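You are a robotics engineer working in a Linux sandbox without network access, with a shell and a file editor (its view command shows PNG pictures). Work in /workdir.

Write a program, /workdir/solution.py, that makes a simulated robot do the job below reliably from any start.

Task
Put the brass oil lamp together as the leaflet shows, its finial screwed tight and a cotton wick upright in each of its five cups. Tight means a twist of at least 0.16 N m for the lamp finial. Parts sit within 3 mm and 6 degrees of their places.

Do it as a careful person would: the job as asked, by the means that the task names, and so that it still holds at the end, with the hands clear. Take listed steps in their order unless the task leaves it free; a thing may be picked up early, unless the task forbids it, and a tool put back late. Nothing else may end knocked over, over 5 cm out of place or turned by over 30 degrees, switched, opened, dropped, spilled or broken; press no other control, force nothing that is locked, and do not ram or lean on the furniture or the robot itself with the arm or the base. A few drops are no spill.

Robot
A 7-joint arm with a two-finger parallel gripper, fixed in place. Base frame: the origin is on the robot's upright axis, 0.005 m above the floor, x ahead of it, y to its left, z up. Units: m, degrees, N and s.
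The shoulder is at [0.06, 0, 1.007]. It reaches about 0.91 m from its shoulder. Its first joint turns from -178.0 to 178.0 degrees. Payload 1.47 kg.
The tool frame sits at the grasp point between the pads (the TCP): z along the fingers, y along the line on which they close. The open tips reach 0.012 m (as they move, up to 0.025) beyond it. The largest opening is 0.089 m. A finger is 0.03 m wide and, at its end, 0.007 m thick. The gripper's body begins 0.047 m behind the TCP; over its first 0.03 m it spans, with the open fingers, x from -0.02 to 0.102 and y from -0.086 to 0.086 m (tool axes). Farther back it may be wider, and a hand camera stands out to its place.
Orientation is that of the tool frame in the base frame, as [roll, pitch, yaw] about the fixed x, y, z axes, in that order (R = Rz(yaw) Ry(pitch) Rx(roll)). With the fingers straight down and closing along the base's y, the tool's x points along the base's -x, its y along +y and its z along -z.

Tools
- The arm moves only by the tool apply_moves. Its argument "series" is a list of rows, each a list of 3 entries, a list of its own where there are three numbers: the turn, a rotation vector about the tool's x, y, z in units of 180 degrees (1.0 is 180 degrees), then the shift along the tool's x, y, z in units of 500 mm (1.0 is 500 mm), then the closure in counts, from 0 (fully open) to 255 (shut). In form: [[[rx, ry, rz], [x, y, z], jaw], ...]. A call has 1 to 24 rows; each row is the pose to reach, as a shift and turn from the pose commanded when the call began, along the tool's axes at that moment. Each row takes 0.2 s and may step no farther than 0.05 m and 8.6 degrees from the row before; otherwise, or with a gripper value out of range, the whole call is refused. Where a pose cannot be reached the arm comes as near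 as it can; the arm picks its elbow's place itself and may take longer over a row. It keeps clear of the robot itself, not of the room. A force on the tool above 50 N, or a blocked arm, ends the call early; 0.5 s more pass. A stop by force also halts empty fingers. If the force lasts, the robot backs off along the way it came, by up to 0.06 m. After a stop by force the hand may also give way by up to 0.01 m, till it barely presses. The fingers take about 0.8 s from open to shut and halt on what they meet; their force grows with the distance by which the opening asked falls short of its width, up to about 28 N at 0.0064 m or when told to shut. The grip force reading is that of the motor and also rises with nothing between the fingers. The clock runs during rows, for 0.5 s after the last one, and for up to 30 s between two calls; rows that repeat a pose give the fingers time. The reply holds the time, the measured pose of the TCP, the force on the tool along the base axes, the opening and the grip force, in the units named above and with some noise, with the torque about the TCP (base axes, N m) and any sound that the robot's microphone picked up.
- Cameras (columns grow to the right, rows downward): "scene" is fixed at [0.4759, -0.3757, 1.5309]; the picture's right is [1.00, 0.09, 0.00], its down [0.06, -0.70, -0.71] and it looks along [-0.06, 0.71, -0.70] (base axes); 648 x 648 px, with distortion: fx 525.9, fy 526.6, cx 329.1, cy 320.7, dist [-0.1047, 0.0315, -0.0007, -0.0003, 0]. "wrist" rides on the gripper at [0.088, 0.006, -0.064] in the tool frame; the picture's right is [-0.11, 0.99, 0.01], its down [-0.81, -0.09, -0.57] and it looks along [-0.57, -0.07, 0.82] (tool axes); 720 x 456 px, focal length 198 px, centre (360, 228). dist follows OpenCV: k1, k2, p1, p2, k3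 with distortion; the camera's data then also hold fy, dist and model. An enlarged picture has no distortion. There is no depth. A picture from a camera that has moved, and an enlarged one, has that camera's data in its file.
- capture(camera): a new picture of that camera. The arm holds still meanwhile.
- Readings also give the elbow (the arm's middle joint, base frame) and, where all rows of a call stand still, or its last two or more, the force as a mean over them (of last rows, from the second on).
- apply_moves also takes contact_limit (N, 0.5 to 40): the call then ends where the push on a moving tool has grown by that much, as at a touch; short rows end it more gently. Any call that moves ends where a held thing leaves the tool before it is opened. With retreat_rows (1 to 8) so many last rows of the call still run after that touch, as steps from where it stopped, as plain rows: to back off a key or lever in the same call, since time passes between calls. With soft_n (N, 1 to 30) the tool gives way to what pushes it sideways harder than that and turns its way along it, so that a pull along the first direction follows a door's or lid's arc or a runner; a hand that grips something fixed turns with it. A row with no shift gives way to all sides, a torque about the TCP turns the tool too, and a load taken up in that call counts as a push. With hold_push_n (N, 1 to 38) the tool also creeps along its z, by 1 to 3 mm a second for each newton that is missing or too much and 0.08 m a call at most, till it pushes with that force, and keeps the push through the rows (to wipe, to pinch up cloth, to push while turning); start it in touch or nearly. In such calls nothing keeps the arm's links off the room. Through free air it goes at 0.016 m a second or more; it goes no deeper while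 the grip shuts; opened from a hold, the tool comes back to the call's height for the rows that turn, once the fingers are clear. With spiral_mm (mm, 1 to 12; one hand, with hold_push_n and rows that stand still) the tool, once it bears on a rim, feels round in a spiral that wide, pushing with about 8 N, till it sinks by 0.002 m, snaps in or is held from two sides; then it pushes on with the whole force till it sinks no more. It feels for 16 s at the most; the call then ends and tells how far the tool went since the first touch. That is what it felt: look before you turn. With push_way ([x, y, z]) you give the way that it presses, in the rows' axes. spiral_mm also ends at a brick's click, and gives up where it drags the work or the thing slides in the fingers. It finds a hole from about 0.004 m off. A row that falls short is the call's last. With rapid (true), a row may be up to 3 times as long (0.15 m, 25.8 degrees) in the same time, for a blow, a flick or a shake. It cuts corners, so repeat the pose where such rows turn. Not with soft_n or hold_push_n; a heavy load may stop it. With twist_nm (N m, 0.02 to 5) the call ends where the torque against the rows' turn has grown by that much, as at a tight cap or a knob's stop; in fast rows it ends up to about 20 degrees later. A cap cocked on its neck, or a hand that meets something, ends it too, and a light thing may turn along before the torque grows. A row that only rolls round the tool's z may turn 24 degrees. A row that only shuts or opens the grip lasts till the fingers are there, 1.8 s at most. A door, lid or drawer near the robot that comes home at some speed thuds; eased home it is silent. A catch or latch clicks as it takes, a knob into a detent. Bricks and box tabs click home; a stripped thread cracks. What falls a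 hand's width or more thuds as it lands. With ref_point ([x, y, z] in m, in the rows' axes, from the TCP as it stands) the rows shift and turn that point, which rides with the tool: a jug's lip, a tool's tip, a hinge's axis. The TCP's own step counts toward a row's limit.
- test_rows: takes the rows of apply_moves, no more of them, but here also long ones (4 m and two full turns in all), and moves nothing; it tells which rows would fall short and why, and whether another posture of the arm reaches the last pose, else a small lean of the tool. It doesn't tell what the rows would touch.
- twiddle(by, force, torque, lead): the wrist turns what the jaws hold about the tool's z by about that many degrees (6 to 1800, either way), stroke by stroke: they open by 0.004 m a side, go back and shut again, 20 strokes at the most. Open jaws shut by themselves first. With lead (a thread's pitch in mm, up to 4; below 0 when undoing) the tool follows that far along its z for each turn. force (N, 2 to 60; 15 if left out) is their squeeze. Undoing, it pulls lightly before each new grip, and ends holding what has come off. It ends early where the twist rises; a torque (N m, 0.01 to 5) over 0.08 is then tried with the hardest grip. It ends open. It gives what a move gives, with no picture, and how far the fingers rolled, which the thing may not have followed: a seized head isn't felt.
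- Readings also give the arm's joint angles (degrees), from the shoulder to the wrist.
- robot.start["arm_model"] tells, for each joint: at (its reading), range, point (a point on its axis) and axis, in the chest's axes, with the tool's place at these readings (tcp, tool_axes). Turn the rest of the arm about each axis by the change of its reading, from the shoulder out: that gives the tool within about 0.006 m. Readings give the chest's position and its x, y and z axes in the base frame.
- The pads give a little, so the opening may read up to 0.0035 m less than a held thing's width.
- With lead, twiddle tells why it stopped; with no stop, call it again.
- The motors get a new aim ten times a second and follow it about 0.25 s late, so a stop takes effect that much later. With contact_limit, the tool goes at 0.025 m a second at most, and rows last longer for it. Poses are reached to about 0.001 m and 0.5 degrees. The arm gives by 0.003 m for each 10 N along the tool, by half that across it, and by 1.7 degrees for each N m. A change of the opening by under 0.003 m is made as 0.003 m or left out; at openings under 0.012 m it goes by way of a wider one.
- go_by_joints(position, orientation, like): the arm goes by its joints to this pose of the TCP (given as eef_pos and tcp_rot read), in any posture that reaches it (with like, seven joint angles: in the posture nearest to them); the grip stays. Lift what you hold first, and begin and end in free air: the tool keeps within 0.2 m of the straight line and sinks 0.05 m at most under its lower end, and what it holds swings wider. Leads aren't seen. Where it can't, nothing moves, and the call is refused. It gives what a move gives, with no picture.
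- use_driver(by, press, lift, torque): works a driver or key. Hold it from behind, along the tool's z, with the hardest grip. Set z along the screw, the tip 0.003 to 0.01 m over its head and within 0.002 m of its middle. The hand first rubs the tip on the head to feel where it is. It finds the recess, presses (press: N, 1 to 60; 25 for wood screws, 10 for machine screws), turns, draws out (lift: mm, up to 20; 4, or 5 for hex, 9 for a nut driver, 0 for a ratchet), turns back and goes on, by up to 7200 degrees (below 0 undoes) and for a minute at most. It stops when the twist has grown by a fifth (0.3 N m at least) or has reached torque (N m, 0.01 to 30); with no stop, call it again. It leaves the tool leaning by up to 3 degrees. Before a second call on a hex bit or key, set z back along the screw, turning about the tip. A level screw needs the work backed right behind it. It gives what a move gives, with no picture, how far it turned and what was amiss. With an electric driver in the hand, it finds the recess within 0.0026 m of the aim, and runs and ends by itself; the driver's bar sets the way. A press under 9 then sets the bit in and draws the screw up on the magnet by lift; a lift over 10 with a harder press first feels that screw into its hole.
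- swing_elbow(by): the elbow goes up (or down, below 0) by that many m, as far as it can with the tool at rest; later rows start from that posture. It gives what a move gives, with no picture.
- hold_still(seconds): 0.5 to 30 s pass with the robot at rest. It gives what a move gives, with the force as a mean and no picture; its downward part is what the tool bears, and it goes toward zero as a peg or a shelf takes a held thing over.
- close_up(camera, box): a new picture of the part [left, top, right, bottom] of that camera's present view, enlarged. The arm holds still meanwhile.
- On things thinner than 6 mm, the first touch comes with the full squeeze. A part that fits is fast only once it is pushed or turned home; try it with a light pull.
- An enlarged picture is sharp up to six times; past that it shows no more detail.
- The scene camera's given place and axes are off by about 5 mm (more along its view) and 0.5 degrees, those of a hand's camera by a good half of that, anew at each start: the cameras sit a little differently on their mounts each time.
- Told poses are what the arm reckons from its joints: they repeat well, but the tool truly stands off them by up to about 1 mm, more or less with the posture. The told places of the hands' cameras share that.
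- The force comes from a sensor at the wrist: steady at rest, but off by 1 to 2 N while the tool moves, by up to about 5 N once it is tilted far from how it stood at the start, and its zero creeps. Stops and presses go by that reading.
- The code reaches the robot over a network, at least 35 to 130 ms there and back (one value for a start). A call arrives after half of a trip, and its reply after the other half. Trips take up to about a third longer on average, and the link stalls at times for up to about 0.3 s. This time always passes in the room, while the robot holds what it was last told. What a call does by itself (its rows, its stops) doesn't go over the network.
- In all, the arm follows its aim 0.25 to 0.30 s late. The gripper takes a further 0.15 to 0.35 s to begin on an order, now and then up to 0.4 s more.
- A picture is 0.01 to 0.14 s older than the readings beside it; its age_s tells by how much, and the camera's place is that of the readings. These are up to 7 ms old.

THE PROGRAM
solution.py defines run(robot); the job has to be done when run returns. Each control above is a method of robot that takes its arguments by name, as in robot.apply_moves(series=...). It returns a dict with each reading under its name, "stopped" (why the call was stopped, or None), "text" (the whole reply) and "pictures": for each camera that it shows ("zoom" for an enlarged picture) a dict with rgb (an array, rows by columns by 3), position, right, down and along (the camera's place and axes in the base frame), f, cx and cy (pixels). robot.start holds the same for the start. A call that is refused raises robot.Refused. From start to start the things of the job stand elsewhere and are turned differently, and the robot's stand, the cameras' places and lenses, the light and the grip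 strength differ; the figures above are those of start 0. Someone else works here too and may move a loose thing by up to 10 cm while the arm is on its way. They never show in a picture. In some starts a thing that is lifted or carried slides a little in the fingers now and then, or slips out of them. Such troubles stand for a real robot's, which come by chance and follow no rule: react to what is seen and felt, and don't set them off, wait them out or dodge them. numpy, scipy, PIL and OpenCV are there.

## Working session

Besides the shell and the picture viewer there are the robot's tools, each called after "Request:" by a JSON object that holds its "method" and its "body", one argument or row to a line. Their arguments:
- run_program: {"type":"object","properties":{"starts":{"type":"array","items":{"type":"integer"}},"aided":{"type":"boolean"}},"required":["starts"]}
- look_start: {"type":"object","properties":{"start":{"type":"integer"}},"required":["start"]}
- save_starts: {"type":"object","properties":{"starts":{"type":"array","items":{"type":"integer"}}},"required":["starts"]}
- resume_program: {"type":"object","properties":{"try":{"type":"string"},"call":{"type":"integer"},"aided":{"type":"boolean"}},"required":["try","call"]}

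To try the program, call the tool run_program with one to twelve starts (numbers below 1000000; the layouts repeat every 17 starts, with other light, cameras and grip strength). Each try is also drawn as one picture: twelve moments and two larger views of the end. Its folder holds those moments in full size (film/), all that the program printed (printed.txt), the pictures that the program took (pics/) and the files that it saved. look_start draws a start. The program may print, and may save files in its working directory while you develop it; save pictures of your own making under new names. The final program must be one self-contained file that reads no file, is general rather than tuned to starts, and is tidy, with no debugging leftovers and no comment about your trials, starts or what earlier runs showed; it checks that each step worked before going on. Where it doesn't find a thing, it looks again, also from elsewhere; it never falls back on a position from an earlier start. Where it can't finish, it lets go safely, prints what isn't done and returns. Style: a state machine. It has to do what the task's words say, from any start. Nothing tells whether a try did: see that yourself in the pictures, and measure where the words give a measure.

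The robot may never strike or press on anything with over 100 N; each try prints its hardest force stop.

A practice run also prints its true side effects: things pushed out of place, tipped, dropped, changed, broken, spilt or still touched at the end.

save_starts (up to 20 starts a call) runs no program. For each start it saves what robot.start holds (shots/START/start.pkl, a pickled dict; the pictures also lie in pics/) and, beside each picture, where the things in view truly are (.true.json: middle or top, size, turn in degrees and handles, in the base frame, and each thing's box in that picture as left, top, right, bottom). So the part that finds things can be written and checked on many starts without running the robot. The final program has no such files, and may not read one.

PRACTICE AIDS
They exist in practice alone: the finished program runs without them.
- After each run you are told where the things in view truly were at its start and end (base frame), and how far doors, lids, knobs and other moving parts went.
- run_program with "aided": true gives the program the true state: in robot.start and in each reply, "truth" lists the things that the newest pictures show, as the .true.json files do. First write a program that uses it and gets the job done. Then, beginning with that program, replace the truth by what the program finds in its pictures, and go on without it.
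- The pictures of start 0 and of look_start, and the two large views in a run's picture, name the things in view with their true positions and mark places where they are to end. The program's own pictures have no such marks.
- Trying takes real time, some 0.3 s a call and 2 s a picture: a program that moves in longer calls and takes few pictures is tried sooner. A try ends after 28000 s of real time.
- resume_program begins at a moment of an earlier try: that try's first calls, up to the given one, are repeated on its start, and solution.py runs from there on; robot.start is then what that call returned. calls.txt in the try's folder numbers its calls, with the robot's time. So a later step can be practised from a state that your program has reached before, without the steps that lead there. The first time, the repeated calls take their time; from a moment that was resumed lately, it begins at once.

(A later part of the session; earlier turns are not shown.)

```bash
cd /workdir && wc -l src/*.py my/*.py && cat src/a_head.py src/b_shapes.py
```

```text
   110 src/a_head.py
   341 src/b_shapes.py
   153 src/c_view.py
   118 src/d_fit.py
   198 src/e_arm.py
   193 src/f_plan.py
    58 src/g_table.py
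   180 src/h_find.py
   139 src/i_scout.py
    24 my/aid.py
    77 my/base.py
    15 my/cal.py
    43 my/collect.py
    17 my/collect2.py
     4 my/ed.py
   107 my/exp0.py
     7 my/exp1.py
    26 my/exp2.py
    15 my/exp3.py
     6 my/exp4.py
    21 my/geo.py
    13 my/mont.py
    40 my/off.py
    53 my/prof.py
    26 my/rect.py
    12 my/t1.py
    16 my/t2.py
    21 my/t3.py
    22 my/t4.py
    22 my/t5.py
    10 my/t6.py
    24 my/t7.py
    18 my/t8.py
    23 my/trace.py
    12 my/v1.py
     6 my/v2.py
  2170 total
"""Assembles the brass oil lamp: stem parts, oil dish, finial and five wicks.

Every part is a body of revolution, so its pose is measured by fitting its outline to the
edges in enlarged pictures of the hand camera. Grips are chosen by testing a model of the
hand against all that was seen. A state machine (class Job) takes the parts one by one.
Lengths are in metres and angles in radians unless a name or comment says otherwise.
"""
import itertools
from collections import Counter
from dataclasses import dataclass, field, replace
from functools import cached_property, lru_cache

import cv2
import numpy as np
from scipy import ndimage
from scipy.linalg import block_diag
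from scipy.optimize import least_squares, linear_sum_assignment
from scipy.spatial.transform import Rotation

MM = 0.001
DEG = np.pi / 180
UP = np.array([0.0, 0.0, 1.0])


# ---------------------------------------------------------------- geometry

def norm(v):
    return np.linalg.norm(v, axis=-1)


def dot(a, b):
    return (a * b).sum(-1)


def unit(v):
    v = np.asarray(v, float)
    return v / np.maximum(norm(v), 1e-12)[..., None]


def turn(rotation_vector):
    return cv2.Rodrigues(np.asarray(rotation_vector, float))[0]


def turn_vector(matrix):
    return Rotation.from_matrix(matrix).as_rotvec()


def angle_between(a, b):
    return float(np.arccos(np.clip(unit(a) @ unit(b), -1, 1)))


def heading(azimuth):
    return np.array([np.cos(azimuth), np.sin(azimuth), 0.0])


def swing(a, b):
    """The shortest rotation that takes direction a to direction b."""
    pivot = np.cross(a, b)
    if norm(pivot) < 1e-9:
        pivot = np.cross(a, np.roll(a, 1) + [0.3, 0.5, 0.0])
    return turn(unit(pivot) * angle_between(a, b))


def spread(counts):
    """For so many samples on each element: the element's index and the share along it."""
    index = np.repeat(np.arange(len(counts)), counts)
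    return index, (np.arange(len(index)) - (np.cumsum(counts) - counts)[index] + 0.5) / counts[index]


def ring(centre, radius):
    return np.array([centre + radius * heading(azimuth) for azimuth in np.arange(0, 360, 30) * DEG])


def tool_axes(azimuth, lean):
    """Fingers down, camera toward azimuth; a positive lean then raises the camera."""
    x = heading(azimuth)
    return np.column_stack([x, np.cross(-UP, x), -UP]) @ turn([0, lean, 0])


@dataclass(frozen=True, eq=False)
class Pose:
    p: np.ndarray
    R: np.ndarray = field(default_factory=lambda: np.eye(3))

    def __matmul__(self, other):
        return Pose(self.p + self.R @ other.p, self.R @ other.R)

    def inverse(self):
        return Pose(-self.R.T @ self.p, self.R.T)

    def out(self, points):
        return np.asarray(points) @ self.R.T + self.p

    def into(self, points):
        return (np.asarray(points) - self.p) @ self.R

    def shifted(self, shift):
        return Pose(self.p + shift, self.R)

    def turned(self, matrix, about):
        return Pose(about + matrix @ (self.p - about), matrix @ self.R)

    def at_height(self, z):
        return Pose(np.array([self.p[0], self.p[1], z]), self.R)

    def toward(self, other, share):
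        return Pose(self.p + share * (other.p - self.p),
                    self.R @ turn(share * turn_vector(self.R.T @ other.R)))


# ---------------------------------------------------------------- shapes of the parts and the hand

class Lathe:
    """A body of revolution; its profile is a counter-clockwise list of (radius, height) in mm."""

    def __init__(self, profile, offset=(0, 0, 0)):
        self.offset = np.array(offset, float) * MM
        self.corner = np.array(profile, float) * MM
        step = np.roll(self.corner, -1, 0) - self.corner
        self.length = norm(step)
        self.along = unit(step)
        self.normal = self.along[:, ::-1] * [1, -1]
        before = np.roll(self.along, 1, 0)
        self.bend = np.arctan2(before[:, 0] * self.along[:, 1] - before[:, 1] * self.along[:, 0],
                               (before * self.along).sum(1))

    def _spun(self, profile_points, angles):
        r, z = profile_points.T
        return np.column_stack([r * np.cos(angles), r * np.sin(angles), z])

    def edges(self, eye, spacing):
        """Points, tangents and outward normals of the rims and flanks that could show from eye."""
        eye = eye - self.offset
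        reach, bearing = np.hypot(eye[0], eye[1]), np.arctan2(eye[1], eye[0])
        swell = self.normal[:, 0] * reach
        level = self.normal[:, 1] * eye[2] - (self.normal * self.corner).sum(1)

        radii = self.corner[:, 0]
        i, share = spread(np.maximum(2 * np.pi * radii / spacing, np.minimum(radii * 8 / MM, 28)).astype(int))
        angle = 2 * np.pi * share
        after = swell[i] * np.cos(angle) + level[i]
        before = swell[i - 1] * np.cos(angle) + level[i - 1]
        keep = (((after * before < 0) & (self.bend[i] > 0))
                | ((after > 0) & (before > 0) & (abs(self.bend[i]) > 38 * DEG)))
        i, angle, after, before = i[keep], angle[keep] + bearing, after[keep], before[keep]
        blend = unit(self.normal[i] * abs(before)[:, None] + self.normal[i - 1] * abs(after)[:, None])
        rims = (self._spun(self.corner[i], angle),
                np.column_stack([-np.sin(angle), np.cos(angle), 0 * angle]), self._spun(blend, angle))

        grazed = (swell > abs(level)) * np.round(self.length / spacing).astype(int)
        i, share = spread(grazed)
        angle = np.arccos(-level[i] / swell[i])
        on_flank = self.corner[i] + self.along[i] * (share * self.length[i])[:, None]
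        flanks = [tuple(self._spun(v, bearing + side * angle) for v in (on_flank, self.along[i], self.normal[i]))
                  for side in (1, -1)]
        points, tangents, normals = (np.vstack(v) for v in zip(rims, *flanks))
        return points + self.offset, tangents, normals

    def crossings(self, points, rays):
        """Whether each ray meets the body ahead of its point, and whether behind it."""
        p, d = (points - self.offset)[:, :, None], rays[:, :, None]
        nr, nz = self.normal.T
        dd = d[:, 0] ** 2 + d[:, 1] ** 2
        pd = p[:, 0] * d[:, 0] + p[:, 1] * d[:, 1]
        pp = p[:, 0] ** 2 + p[:, 1] ** 2
        k, m = (self.normal * self.corner).sum(1) - nz * p[:, 2], nz * d[:, 2]
        square = nr ** 2 * (pd ** 2 - dd * pp) + 2 * pd * k * m + dd * k ** 2 + pp * m ** 2
        root = nr * np.sqrt(np.maximum(square, 0))
        ahead = behind = False
        for side in (1, -1):
            t = (side * root - nr ** 2 * pd - k * m) / (nr ** 2 * dd - m ** 2 + 1e-15)
            r = np.sqrt(np.maximum(pp + 2 * pd * t + dd * t * t, 0)) - self.corner[:, 0]
            z = p[:, 2] + t * d[:, 2] - self.corner[:, 1]
            run = r * self.along[:, 0] + z * self.along[:, 1]
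            hit = (run >= 0) & (run <= self.length) & (abs(r * nr + z * nz) < 1e-6)
            ahead, behind = ahead | (hit & (t > 0)).any(1), behind | (hit & (t < 0)).any(1)
        return ahead, behind

    def cloud(self, spacing):
        i, share = spread(np.floor(self.length / spacing).astype(int))
        rings = np.vstack([self.corner, self.corner[i] + self.along[i] * (share * self.length[i])[:, None]])
        i, share = spread(np.ceil(2 * np.pi * rings[:, 0] / spacing).astype(int))
        return self._spun(rings[i], 2 * np.pi * share) + self.offset


@dataclass(eq=False)
class Shape:
    """A kind of part at its nominal size, standing on the origin."""
    name: str
    lathes: list
    bands: tuple = ()          # where the pads may take it: (lowest, highest, diameter) in mm
    tilts: tuple = (0,)        # degrees from upright at which it is likely to rest
    odd_tilts: tuple = tuple(range(18, 181, 18))
    reversible: bool = False   # alike at both ends
    roughness: float = 0.3 * MM
    pale: bool = False

    @cached_property
    def cloud(self):
        return np.vstack([lathe.cloud(3 * MM) for lathe in self.lathes])

    @cached_property
    def height(self):
        return self.cloud[:, 2].max()

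    @cached_property
    def silhouette(self):
        """Heights, closely spaced, and the greatest radius of the main body at each."""
        heights = np.arange(0.25 * MM, self.height, 0.5 * MM)
        (r0, z0), (r1, z1) = self.lathes[0].corner.T, np.roll(self.lathes[0].corner, 1, 0).T
        share = (heights[:, None] - z0) / (z1 - z0 + 1e-12)
        return np.array([heights, np.where((share >= 0) & (share <= 1), r0 + share * (r1 - r0), 0).max(1)])

    @cached_property
    def radius(self):
        return norm(self.cloud[:, :2]).max()

    @cached_property
    def extent(self):
        return norm(self.cloud - UP * self.height / 2).max()


def bored(outside):
    height = outside[-1][1]
    return Lathe([(4.5, 0.8), (5.3, 0), *outside, (5.3, height), (4.5, height - 0.8)])


SEAT_HEIGHT = 31 * MM          # top of the foot's dome
ROD_RADIUS = 4 * MM
CUP_CIRCLE = 56.8 * MM
CUP_FLOOR = 13 * MM
CUP_RIM = 19.5 * MM
CUP_PLACES = np.array([CUP_CIRCLE * heading(k * 72 * DEG) for k in range(5)])

FOOT = Shape("foot", [Lathe([(0, 0), (74, 0), (86.1, 13), (82.7, 15), (72.2, 5), (54, 5), (51, 14.5), (40, 24),
                             (28, 31), (3.9, 31), (3.9, 225.5), (3, 228), (0, 228)])])
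BELL = Shape("bell", [bored([(28, 0), (28, 9), (22, 14), (15, 24), (13, 34)])], ((0, 9, 56),))
WIDE = Shape("wide collar", [bored([(15, 0), (26, 3), (26, 12), (15, 15)])], ((3, 12, 52),), reversible=True)
VASE = Shape("vase", [bored([(14, 0), (20, 7.5), (21.8, 16.6), (19.4, 26.8), (12, 42), (11, 55)])],
             ((43, 55, 23), (13, 20, 43.2)))
NARROW = Shape("narrow collar", [bored([(12, 0), (18, 3), (18, 12), (12, 15)])], ((3, 12, 36),), reversible=True)
NECK = Shape("neck", [bored([(14, 0), (14, 4), (9.4, 9), (9.4, 21), (14, 26), (14, 30)])],
             ((0, 30, 28),), reversible=True)
DISH = Shape("oil dish",
             [bored([(22, 0), (38, 6), (47.1, 18.4), (44.8, 20), (36, 10), (16.8, 5), (10, 9.5), (10, 36)])]
             + [Lathe([(0, 8), (9, 8), (13.1, 12), (13.1, 19.5), (10.1, 19.5), (9.7, 13), (0, 13)], place / MM)
                for place in CUP_PLACES], ((16, 36, 20),), odd_tilts=(15,))
FINIAL = Shape("finial", [Lathe([(0, 14), (4.2, 14), (4.2, 0.8), (5, 0), (10.8, 0), (10.8, 4.2), (14.2, 7.9),
                                 (14.2, 19), (6.7, 23.8), (9.8, 30.5), (9.2, 34.3), (3.7, 43), (0.8, 52), (0, 52)])],
               ((8, 19, 28.5),), (0, 85, 105), (20, 40, 55, 70, 125))
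WICK = Shape("wick", [Lathe([(0, 0), (6.2, 0), (7.6, 3.2), (8, 7.4), (7.5, 13.2), (3, 18.2), (1.7, 23), (0.9, 29),
                             (0, 29)])], ((3, 13.2, 15.5),), (0, 100), (), roughness=0.55 * MM, pale=True)
STEM = (BELL, WIDE, VASE, NARROW, NECK)


@dataclass(frozen=True, eq=False)
class Thing:
    shape: Shape
    pose: Pose
    scale: float
    support: float = 0.0       # share of its outline that the pictures confirmed

    @property
    def axis(self):
        return self.pose.R[:, 2]

    @property
    def height(self):
        return self.shape.height * self.scale

    @property
    def extent(self):
        return self.shape.extent * self.scale

    @property
    def radius(self):
        return self.shape.radius * self.scale

    @property
    def roughness(self):
        return self.shape.roughness

    @property
    def pale(self):
        return self.shape.pale

    @property
    def middle(self):
        return self.pose.p + self.axis * self.height / 2

    @property
    def top(self):
        return self.pose.p + self.axis * self.height

    @property
    def tilt(self):
        return angle_between(self.axis, UP)

    @cached_property
    def cloud(self):
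        return self.pose.out(self.shape.cloud * self.scale)

    def at(self, pose):
        return replace(self, pose=pose)

    def flipped(self):
        return self.at(self.pose.turned(turn(self.pose.R[:, 0] * np.pi), self.middle))

    def resting(self, place, tilt=0.0, azimuth=0.0):
        """The same thing with its middle over place and its lowest point at the height of place."""
        posed = self.at(Pose(place, turn(UP * azimuth) @ turn([0, tilt, 0])))
        shift = place - [*posed.middle[:2], posed.cloud[:, 2].min()]
        return self.at(posed.pose.shifted(shift))

    def crossings(self, points, rays):
        points, rays = self.pose.into(points) / self.scale, rays @ self.pose.R
        return np.any([lathe.crossings(points, rays) for lathe in self.shape.lathes], 0)

    def edges(self, eye, spacing):
        """Its edges in sight from eye: points, outward directions across the line of sight,
        and which of the points lie on the silhouette."""
        local_eye = self.pose.into(eye) / self.scale
        points, tangents, normals = (np.vstack(v) for v in zip(
            *(lathe.edges(local_eye, spacing) for lathe in self.shape.lathes)))
        points, normals = self.pose.out(points * self.scale), normals @ self.pose.R.T
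        rays = unit(eye - points)
        across = unit(np.cross(tangents @ self.pose.R.T, rays))
        across *= np.where((across * normals).sum(1) < 0, -1, 1)[:, None]
        hidden, backed = self.crossings(points + 0.1 * MM * normals, rays)
        return points[~hidden], across[~hidden], ~backed[~hidden]

    def swelling(self, points, across):
        """How far edge points move across as it grows."""
        return dot(points - self.middle, across)[:, None]

    def grown(self, growth):
        return replace(self, pose=self.pose.shifted(-self.axis * self.height / 2 * growth[0]),
                       scale=self.scale * (1 + growth[0]))


@dataclass(frozen=True, eq=False)
class Slab:
    """A flat rectangle: the top of a board, or the leaflet. It is fitted to pictures like a Thing."""
    pose: Pose
    half: np.ndarray
    ruling: tuple = ()         # printed lines as (x, y, x, y), in shares of half
    pale: bool = False
    support: float = 0.0
    roughness = 1.2 * MM
    RIM = ((-1, -1, 1, -1), (1, -1, 1, 1), (1, 1, -1, 1), (-1, 1, -1, -1))

    @property
    def middle(self):
        return self.pose.p

    @property
    def radius(self):
        return norm(self.half)

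    def points(self, shares):
        return self.pose.p + (np.asarray(shares) * self.half) @ self.pose.R[:, :2].T

    @property
    def corners(self):
        return self.points(np.array(self.RIM)[:, :2])

    @cached_property
    def cloud(self):
        grid = np.meshgrid(*(np.linspace(-1, 1, int(h / (2 * MM)) + 2) for h in self.half))
        return self.points(np.dstack(grid).reshape(-1, 2))

    def at(self, pose):
        return replace(self, pose=pose)

    def inset(self, points):
        return (self.half - abs(self.pose.into(points)[..., :2])).min(-1)

    def crossings(self, points, rays):
        run = -self.pose.into(points)[:, 2] / (rays @ self.pose.R[:, 2] + 1e-12)
        hit = self.inset(points + run[:, None] * rays) > 0
        return hit & (run > 0), hit & (run < 0)

    def edges(self, eye, spacing):
        ends = self.points(np.reshape(self.RIM + self.ruling, (-1, 2, 2)))
        lines = ends[:, 1] - ends[:, 0]
        i, share = spread((norm(lines) / spacing).astype(int))
        points = ends[i, 0] + share[:, None] * lines[i]
        return points, unit(np.cross(lines[i], eye - points)), i < len(self.RIM)

    def swelling(self, points, across):
        return (self.pose.into(points) * (across @ self.pose.R))[:, :2]

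    def grown(self, growth):
        return replace(self, half=self.half * (1 + growth))


FULL_OPENING = 0.0888
PAD_HALF_WIDTH = 15.5 * MM
PAD_LENGTH = 40 * MM


def fingertip(opening):
    """How far the fingertips reach beyond the TCP; the fingers swing on 55 mm links."""
    return np.sqrt(0.055 ** 2 - (opening / 2 - 0.0089) ** 2) - 0.030


class Hand:
    """The hand at a given opening, as boxes in the tool frame; the two pads come first."""

    def __init__(self, opening):
        gap, tip = opening / 2 / MM, fingertip(opening) / MM
        finger = [((-15.5, gap, tip - 41), (15.5, gap + 7, tip)),
                  ((-9, gap + 6, tip - 41), (9, gap + 15, tip - 7)),
                  ((-15, gap, tip - 62), (15, gap + 26, tip - 37)),
                  ((-8, gap + 15, -88), (8, max(gap + 43, 62), tip - 55))]
        spans = [np.array(span) * [1, side, 1] for span in finger for side in (1, -1)]
        spans += [np.array(span) for span in (((-24, -58, -85), (30, 58, -47)),
                                              ((-38, -58, -250), (38, 58, -85)),
                                              ((-57, -24, -121), (-30, 24, -82)))]
        self.boxes = [(Pose(span.mean(0) * MM), abs(span[1] - span[0]) / 2 * MM) for span in spans]
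        slant = turn([0, -33 * DEG, 0])
        self.boxes += [(Pose(np.array([58, 0, -107]) * MM, slant), np.array([30, 8, 6]) * MM),
                       (Pose(np.array([92.5, 0, -82]) * MM, slant), np.array([14, 16, 14]) * MM)]

    @staticmethod
    def _skin(boxes, spacing):
        clouds = []
        for pose, half in boxes:
            grid = np.stack(np.meshgrid(*(np.linspace(-1, 1, int(2 * h / spacing) + 2) for h in half)), -1)
            clouds.append(pose.out(grid[abs(grid).max(-1) == 1] * half))
        return np.vstack(clouds)

    @cached_property
    def fingers(self):
        return np.vstack([self._skin(self.boxes[:4], 8 * MM), self._skin(self.boxes[4:6], 12 * MM)])

    @cached_property
    def body(self):
        return np.vstack([self._skin(self.boxes[9:10], 24 * MM), self._skin(self.boxes[6:9] + self.boxes[10:], 15 * MM)])

    def hides(self, points, eye):
        """Which points (tool frame) the fingers or the body hide from eye."""
        hidden = np.zeros(len(points), bool)
        for pose, half in self.boxes[:9]:
            start, ray = pose.into(eye), points - eye + 1e-12
            a, b = (-half - start) / ray, (half - start) / ray
            enter, leave = np.minimum(a, b).max(1), np.maximum(a, b).min(1)
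            hidden |= (enter < leave) & (enter < 1) & (leave > 0)
        return hidden
```

```bash
cd /workdir && cat src/c_view.py src/d_fit.py
```

```text
# ---------------------------------------------------------------- pictures

@dataclass(frozen=True, eq=False)
class View:
    """A picture with its camera; tool and opening are set for the hand camera only."""
    rgb: np.ndarray
    pose: Pose
    focal: np.ndarray
    centre: np.ndarray
    tool: Pose = None
    opening: float = FULL_OPENING
    valid: np.ndarray = None
    WAYS = 8                   # directions into which edges are sorted

    @staticmethod
    def of(picture):
        axes = np.column_stack([picture[k] for k in ("right", "down", "along")])
        pose = Pose(np.array(picture["position"], float), Rotation.from_matrix(axes).as_matrix())
        view = View(np.asarray(picture["rgb"], np.uint8), pose,
                    np.array([picture["f"], picture.get("fy") or picture["f"]], float),
                    np.array([picture["cx"], picture["cy"]], float) - 0.5)
        if picture.get("dist") is None:
            return view
        return replace(view, rgb=cv2.undistort(view.rgb, view.lens_matrix, np.array(picture["dist"], float)))

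    @property
    def size(self):
        return np.array(self.rgb.shape[1::-1])

    @property
    def lens_matrix(self):
        return np.array([[self.focal[0], 0, self.centre[0]], [0, self.focal[1], self.centre[1]], [0, 0, 1]])

    def project(self, points):
        local = self.pose.into(points)
        return local[..., :2] / np.maximum(local[..., 2:], 1e-4) * self.focal + self.centre

    def rays(self, pixels):
        flat = (np.asarray(pixels, float) - self.centre) / self.focal
        return unit(np.concatenate([flat, np.ones_like(flat[..., :1])], -1)) @ self.pose.R.T

    def on_level(self, pixels, z):
        rays = self.rays(pixels)
        return self.pose.p + rays * (z - self.pose.p[2]) / np.minimum(rays[..., 2:], -1e-3)

    def shows(self, points):
        pixels = self.project(points)
        inside = ((pixels > 2) & (pixels < self.size - 3)).all(1)
        if self.valid is not None:
            inside &= sample(self.valid, pixels[None])[0] > 254
        if self.tool is not None:
            inside &= ~Hand(self.opening).hides(self.tool.into(points), self.tool.into(self.pose.p))
        return inside

    def facing(self, point, radius, pixel):
        """The part round a point as a camera aimed at it would see it, with pixels of that size there."""
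        sight = point - self.pose.p
        axes = swing(self.pose.R[:, 2], unit(sight)) @ self.pose.R
        side = 2 * int(radius / pixel) + 1
        focal, centre = np.full(2, norm(sight) / pixel), np.full(2, side // 2, float)
        flat = (np.dstack(np.meshgrid(np.arange(side), np.arange(side))) - centre) / focal
        source = self.project(np.dstack([flat, np.ones((side, side))]) @ axes.T + self.pose.p)
        shrink = norm(source[side // 2, side // 2 + 1] - source[side // 2, side // 2])
        rgb = cv2.GaussianBlur(self.rgb, (0, 0), 0.4 * min(shrink, 10)) if shrink > 1.3 else self.rgb
        whole = np.full(self.rgb.shape[:2], 255, np.uint8) if self.valid is None else self.valid
        valid = cv2.erode(sample(whole, source, cv2.BORDER_CONSTANT), np.ones((5, 5), np.uint8))
        return replace(self, rgb=sample(rgb, source), pose=Pose(self.pose.p, axes), focal=focal, centre=centre,
                       valid=valid)

    @cached_property
    def gradients(self):
        """Slopes of brightness and of two colour contrasts along columns and rows, in units of their noise."""
        light = cv2.GaussianBlur((self.rgb / np.float32(255)) ** 1.7, (0, 0), 1.0)
        level = cv2.GaussianBlur(light, (0, 0), 5.0) + 0.07
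        mix = np.float32([[1 / 3, 1 / 3, 1 / 3], [0.5, 0.5, -1], [1, -1, 0]])
        gx, gy = (cv2.transform(cv2.Sobel(light, cv2.CV_32F, *order, scale=1 / 8) / level, mix)
                  for order in ((1, 0), (0, 1)))
        gx, gy = gx - shading(gx), gy - shading(gy)
        slopes = np.hypot(gx, gy)
        slopes = slopes[self.valid > 0] if self.valid is not None and self.valid.any() else slopes.reshape(-1, 3)
        noise = np.median(slopes[::3], 0) + np.float32(0.0012)
        return gx / noise, gy / noise

    @cached_property
    def warmth(self):
        """From 0 where the picture is pale like cotton or paper to 1 where it is like brass or wood."""
        red, _, blue = cv2.split(cv2.blur(self.rgb, (3, 3)).astype(np.float32))
        return np.clip(((red - blue) / (red + blue + 8) - 0.14 + 0.003 * np.maximum(red - 210, 0)) / 0.1, 0, 1)

    @cached_property
    def _edge_maps(self):
        maps = []
        for way in np.arange(self.WAYS, dtype=np.float32) * np.float32(np.pi / self.WAYS):
            strength, share = edge_evidence(*self.gradients, np.cos(way), np.sin(way))
            beside = np.round(1.2 * np.array([np.sin(way), np.cos(way)])).astype(int)
            crest = strength >= np.maximum(np.roll(strength, beside, (0, 1)), np.roll(strength, -beside, (0, 1)))
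            maps.append((255 * share * crest).astype(np.uint8))
        return {-1: np.dstack(maps)}

    def edge_maps(self, tolerance):
        """For each pixel and direction, how clear an edge there is within so many pixels (0 to 255)."""
        if tolerance not in self._edge_maps:
            near, far = (cv2.dilate(self._edge_maps[-1], disc(2 * k + 1)) for k in ((tolerance + 1) // 2, tolerance + 1))
            self._edge_maps[tolerance] = np.pad((near // 2 + far // 2)[1:-1, 1:-1], ((1, 1), (1, 1), (0, 0)))
        return self._edge_maps[tolerance]

    def cells(self, points, shifts):
        """The flat index of the pixel on which each point falls after each shift."""
        x, y, z = (np.add.outer(shift, point, dtype=np.float32) for shift, point in zip(
            self.lens_matrix @ self.pose.R.T @ shifts.T, self.lens_matrix @ self.pose.into(points).T))
        z = np.maximum(z, 1e-3)
        column, row = (np.clip(v / z + 0.5, 0, int(size) - 1).astype(np.int32) for v, size in zip((x, y), self.size))
        return row * int(self.size[0]) + column


def stitched(tiles, camera, size):
    """One picture of that size for the camera, from overlapping ones that were taken at its place."""
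    size = tuple(int(side) for side in size)
    rgb, valid, gains = np.zeros(size[::-1] + (3,), np.float32), np.zeros(size[::-1], np.uint8), []
    for tile in tiles:
        warp = camera.lens_matrix @ camera.pose.R.T @ tile.pose.R @ np.linalg.inv(tile.lens_matrix)
        covered = cv2.warpPerspective(np.full(tile.rgb.shape[:2], 255, np.uint8), warp, size) == 255
        part = cv2.warpPerspective(cv2.GaussianBlur(tile.rgb.astype(np.float32), (0, 0), 0.6), warp, size)
        shared = covered & (valid > 0)
        gains.append(np.median((rgb[shared] + 1) / (part[shared] + 1), 0) if shared.any() else np.ones(3))
        rgb[covered], valid[covered] = part[covered] * gains[-1], 255
    return replace(camera, rgb=cv2.convertScaleAbs(rgb / np.percentile(gains, 75, 0)), valid=valid)


def shading(slopes):
    """The part of a picture's slopes that comes from soft shadows rather than from edges."""
    coarse = cv2.medianBlur(cv2.resize(slopes, None, fx=1 / 3, fy=1 / 3, interpolation=cv2.INTER_AREA), 5)
    return cv2.resize(coarse, slopes.shape[1::-1])


def edge_evidence(gx, gy, nx, ny):
    """How strong an edge the slopes gx, gy show across the normal nx, ny, and the same as a share from 0 to 1."""
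    strength, stray = (np.sqrt(np.einsum("...i,...i", v, v)) for v in (gx * nx + gy * ny, gy * nx - gx * ny))
    aligned = np.maximum(strength - 1.5 * stray, 0) ** 2
    return strength, aligned / (aligned + 9)


def sample(image, pixels, border=cv2.BORDER_REPLICATE):
    pixels = np.clip(pixels, -1e4, 1e4).astype(np.float32)
    if pixels.size == 0:
        return np.zeros(pixels.shape[:2] + image.shape[2:], image.dtype)
    return cv2.remap(image, pixels[..., 0], pixels[..., 1], cv2.INTER_LINEAR, borderMode=border)


def disc(diameter):
    return cv2.getStructuringElement(cv2.MORPH_ELLIPSE, (diameter, diameter))


# ---------------------------------------------------------------- fitting outlines to pictures

def measure_edges(thing, view, reach, hidden_by=(), slip=0.0):
    """Outline points, their outward directions, how far out the picture's edge lies, and how sure that is."""
    pixel = norm(thing.middle - view.pose.p) / view.focal[0]
    spacing = max(1.0 * MM, min(thing.radius / 25, 5 * pixel))
    points, across, outer = thing.edges(view.pose.p, spacing)
    shown = view.shows(points)
    for other in hidden_by:
        shown &= ~other.crossings(points, unit(view.pose.p - points))[0]
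    worth = np.where(outer, 1.0, 0.5)
    points, across, worth, whole = points[shown], across[shown], worth[shown], worth.sum(keepdims=True)
    step = 0.7 * pixel
    count = int(1.8 * reach / step) + 3
    offsets = np.arange(-count, count + 1) * step
    pixels = view.project(points[:, None] + slip + across[:, None] * offsets[:, None])
    normals = unit(pixels[:, -1] - pixels[:, 0]).T[..., None, None]
    strength, share = edge_evidence(*(sample(g, pixels) for g in view.gradients), *normals)
    left, middle, right = strength[:, :-2], strength[:, 1:-1], strength[:, 2:]
    peaks = ((middle > left) & (middle >= right)) * share[:, 1:-1]
    rank = peaks * middle ** 0.3 * np.exp(-0.5 * (offsets[1:-1] / reach) ** 2)
    best = np.arange(len(points)), rank.argmax(1)
    curve = np.minimum(left[best] - 2 * middle[best] + right[best], -1e-6)
    found = offsets[1:-1][best[1]] + step * np.clip(0.5 * (left[best] - right[best]) / curve, -1, 1)
    return points, across, found, peaks[best], worth, whole


def robust_step(jacobian, found, weight, reach, leeway, drift):
    """The change of the unknowns that best explains the found offsets, outliers aside."""
    step = np.zeros(len(leeway))
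    for _ in range(5):
        trust = weight / (1 + ((found - jacobian @ step) / (0.4 * reach)) ** 2) ** 2 / (1.5 * MM) ** 2
        step = np.linalg.solve((jacobian.T * trust) @ jacobian + np.diag(leeway ** -2.0),
                               jacobian.T @ (trust * found) - drift / leeway ** 2)
    return step


def pose_jacobian(thing, points, across):
    return np.hstack([across, np.cross(points - thing.middle, across), thing.swelling(points, across)])


def stepped(thing, step):
    return thing.at(thing.pose.turned(turn(step[3:6]), thing.middle).shifted(step[:3])).grown(step[6:])


def fit(thing, views, reach=2.5 * MM, shift=20 * MM, tilt=30 * DEG, size=0.0, hidden_by=(), slack=0.002, in_sight=0.0):
    """Moves a thing onto its edges. shift, tilt and size say how far it may plausibly be off, slack by
    what angle the views may disagree, and in_sight what share of it has to show for full support."""
    drift, finest, slips = 0.0, thing.roughness, np.zeros((len(views), 3))
    slack = np.repeat([slack * norm(thing.middle - view.pose.p) * (len(views) > 1) for view in views], 3)
    for reach in np.geomspace(reach, 2 * finest, 5).tolist() + [2 * finest]:
        edges = [measure_edges(thing, view, reach, hidden_by, slip) for view, slip in zip(views, slips)]
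        points, across, found, sure, worth, whole = (np.concatenate(v) for v in zip(*edges))
        if len(points) < 15:
            return replace(thing, support=0.0)
        jacobian = pose_jacobian(thing, points, across)
        leeway = np.full(jacobian.shape[1], size)
        leeway[:3], leeway[3:6] = shift, tilt
        jacobian = np.hstack([jacobian, block_diag(*(edge[1] for edge in edges))])
        step = robust_step(jacobian, found, sure * worth, reach, np.append(leeway, slack) + 1e-7, drift)
        thing, slips, drift = stepped(thing, step[:len(leeway)]), slips + step[len(leeway):].reshape(-1, 3), drift + step
    agreed = sure * np.exp(-0.5 * ((found - jacobian @ step) / finest) ** 2)
    return replace(thing, support=float(agreed @ worth / max(worth.sum(), in_sight * whole.sum())))


def sweep(thing, views, span, step, lifts=(0.0,), apart_from=()):
    """Shifts a thing over a level grid to where its outline and colour agree best with the pictures."""
    ticks = np.arange(-span, span + step / 2, step)
    shifts = np.stack(np.meshgrid(ticks, ticks, lifts), -1).reshape(-1, 3)
    body, outline, warmth = thing.cloud[::len(thing.cloud) // 17], 0.0, 0.0
    for view in views:
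        points, across, outer = thing.edges(view.pose.p, thing.radius / 5)
        normals = view.project(points + MM * across) - view.project(points)
        way = np.round(np.arctan2(normals[:, 1], normals[:, 0]) / np.pi * View.WAYS).astype(np.int32) % View.WAYS
        worth = np.where(outer, 1.0, 0.5).astype(np.float32)
        maps = view.edge_maps(round(0.6 * step * view.focal[0] / norm(thing.middle - view.pose.p)))
        outline += maps.ravel()[view.cells(points, shifts) * View.WAYS + way] @ worth / worth.sum() / 255 / len(views)
        warmth += view.warmth.ravel()[view.cells(body, shifts)].mean(1) / len(views)
    score = outline * np.minimum(1.3 * (1 - warmth if thing.pale else warmth), 1)
    for other in apart_from:
        score *= norm((thing.middle + shifts - other.middle)[:, :2]) > 11 * MM
    return replace(thing, pose=thing.pose.shifted(shifts[score.argmax()]), support=float(score.max()))


def likeliest(things, count=None):
    ranked = sorted(things, key=lambda thing: -thing.support)
    return ranked[0] if count is None else ranked[:count]


def fit_mount(sightings):
    """From one upright thing, fitted apart at several viewpoints, finds its place and size together with
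    the error in the hand camera's told place. sightings holds a (thing, views) pair for each viewpoint."""
    marks = []
    for seen, views in sightings:
        points, across, found, sure, worth, _ = (np.concatenate(v) for v in zip(
            *(measure_edges(seen, view, 0.8 * MM) for view in views)))
        camera = views[0].pose
        marks.append((camera, Pose(seen.pose.p, swing(UP, seen.axis)).into(points) / seen.scale,
                      camera.into(points + across * found[:, None]), across @ camera.R,
                      sure * worth * np.exp(-0.5 * (found / (0.6 * MM)) ** 2)))
    mount, arm = [3 * MM, 3 * MM, 6 * MM] + [0.3 * DEG] * 3, [0.4 * MM] * 3 + [0.05 * DEG] * 3
    leeway = np.array([0.1, 0.1, 0.1, 1e-5, 1e-5, 1e-5, 0.1] + mount + arm * len(marks))
    thing, drift = sightings[0][0].at(Pose(sightings[0][0].pose.p)), np.zeros(len(leeway))
    for _ in range(3):
        blocks = []
        for (told, on_thing, in_camera, across, weight), error in zip(marks, drift[7:13] + drift[13:].reshape(-1, 6)):
            camera, points = told @ Pose(error[:3], turn(error[3:])), thing.pose.out(on_thing * thing.scale)
            by_camera = -np.hstack([across, np.cross(camera.into(points), across)])
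            across = across @ camera.R.T
            blocks.append((np.hstack([pose_jacobian(thing, points, across), by_camera]), by_camera,
                           dot(camera.out(in_camera) - points, across), weight))
        common, own, found, weight = zip(*blocks)
        step = robust_step(np.hstack([np.vstack(common), block_diag(*own)]), np.concatenate(found),
                           np.concatenate(weight), 1.0, leeway, drift)
        thing, drift = stepped(thing, step[:7]), drift + step
    return thing, Pose(drift[7:10], turn(drift[10:13]))
```

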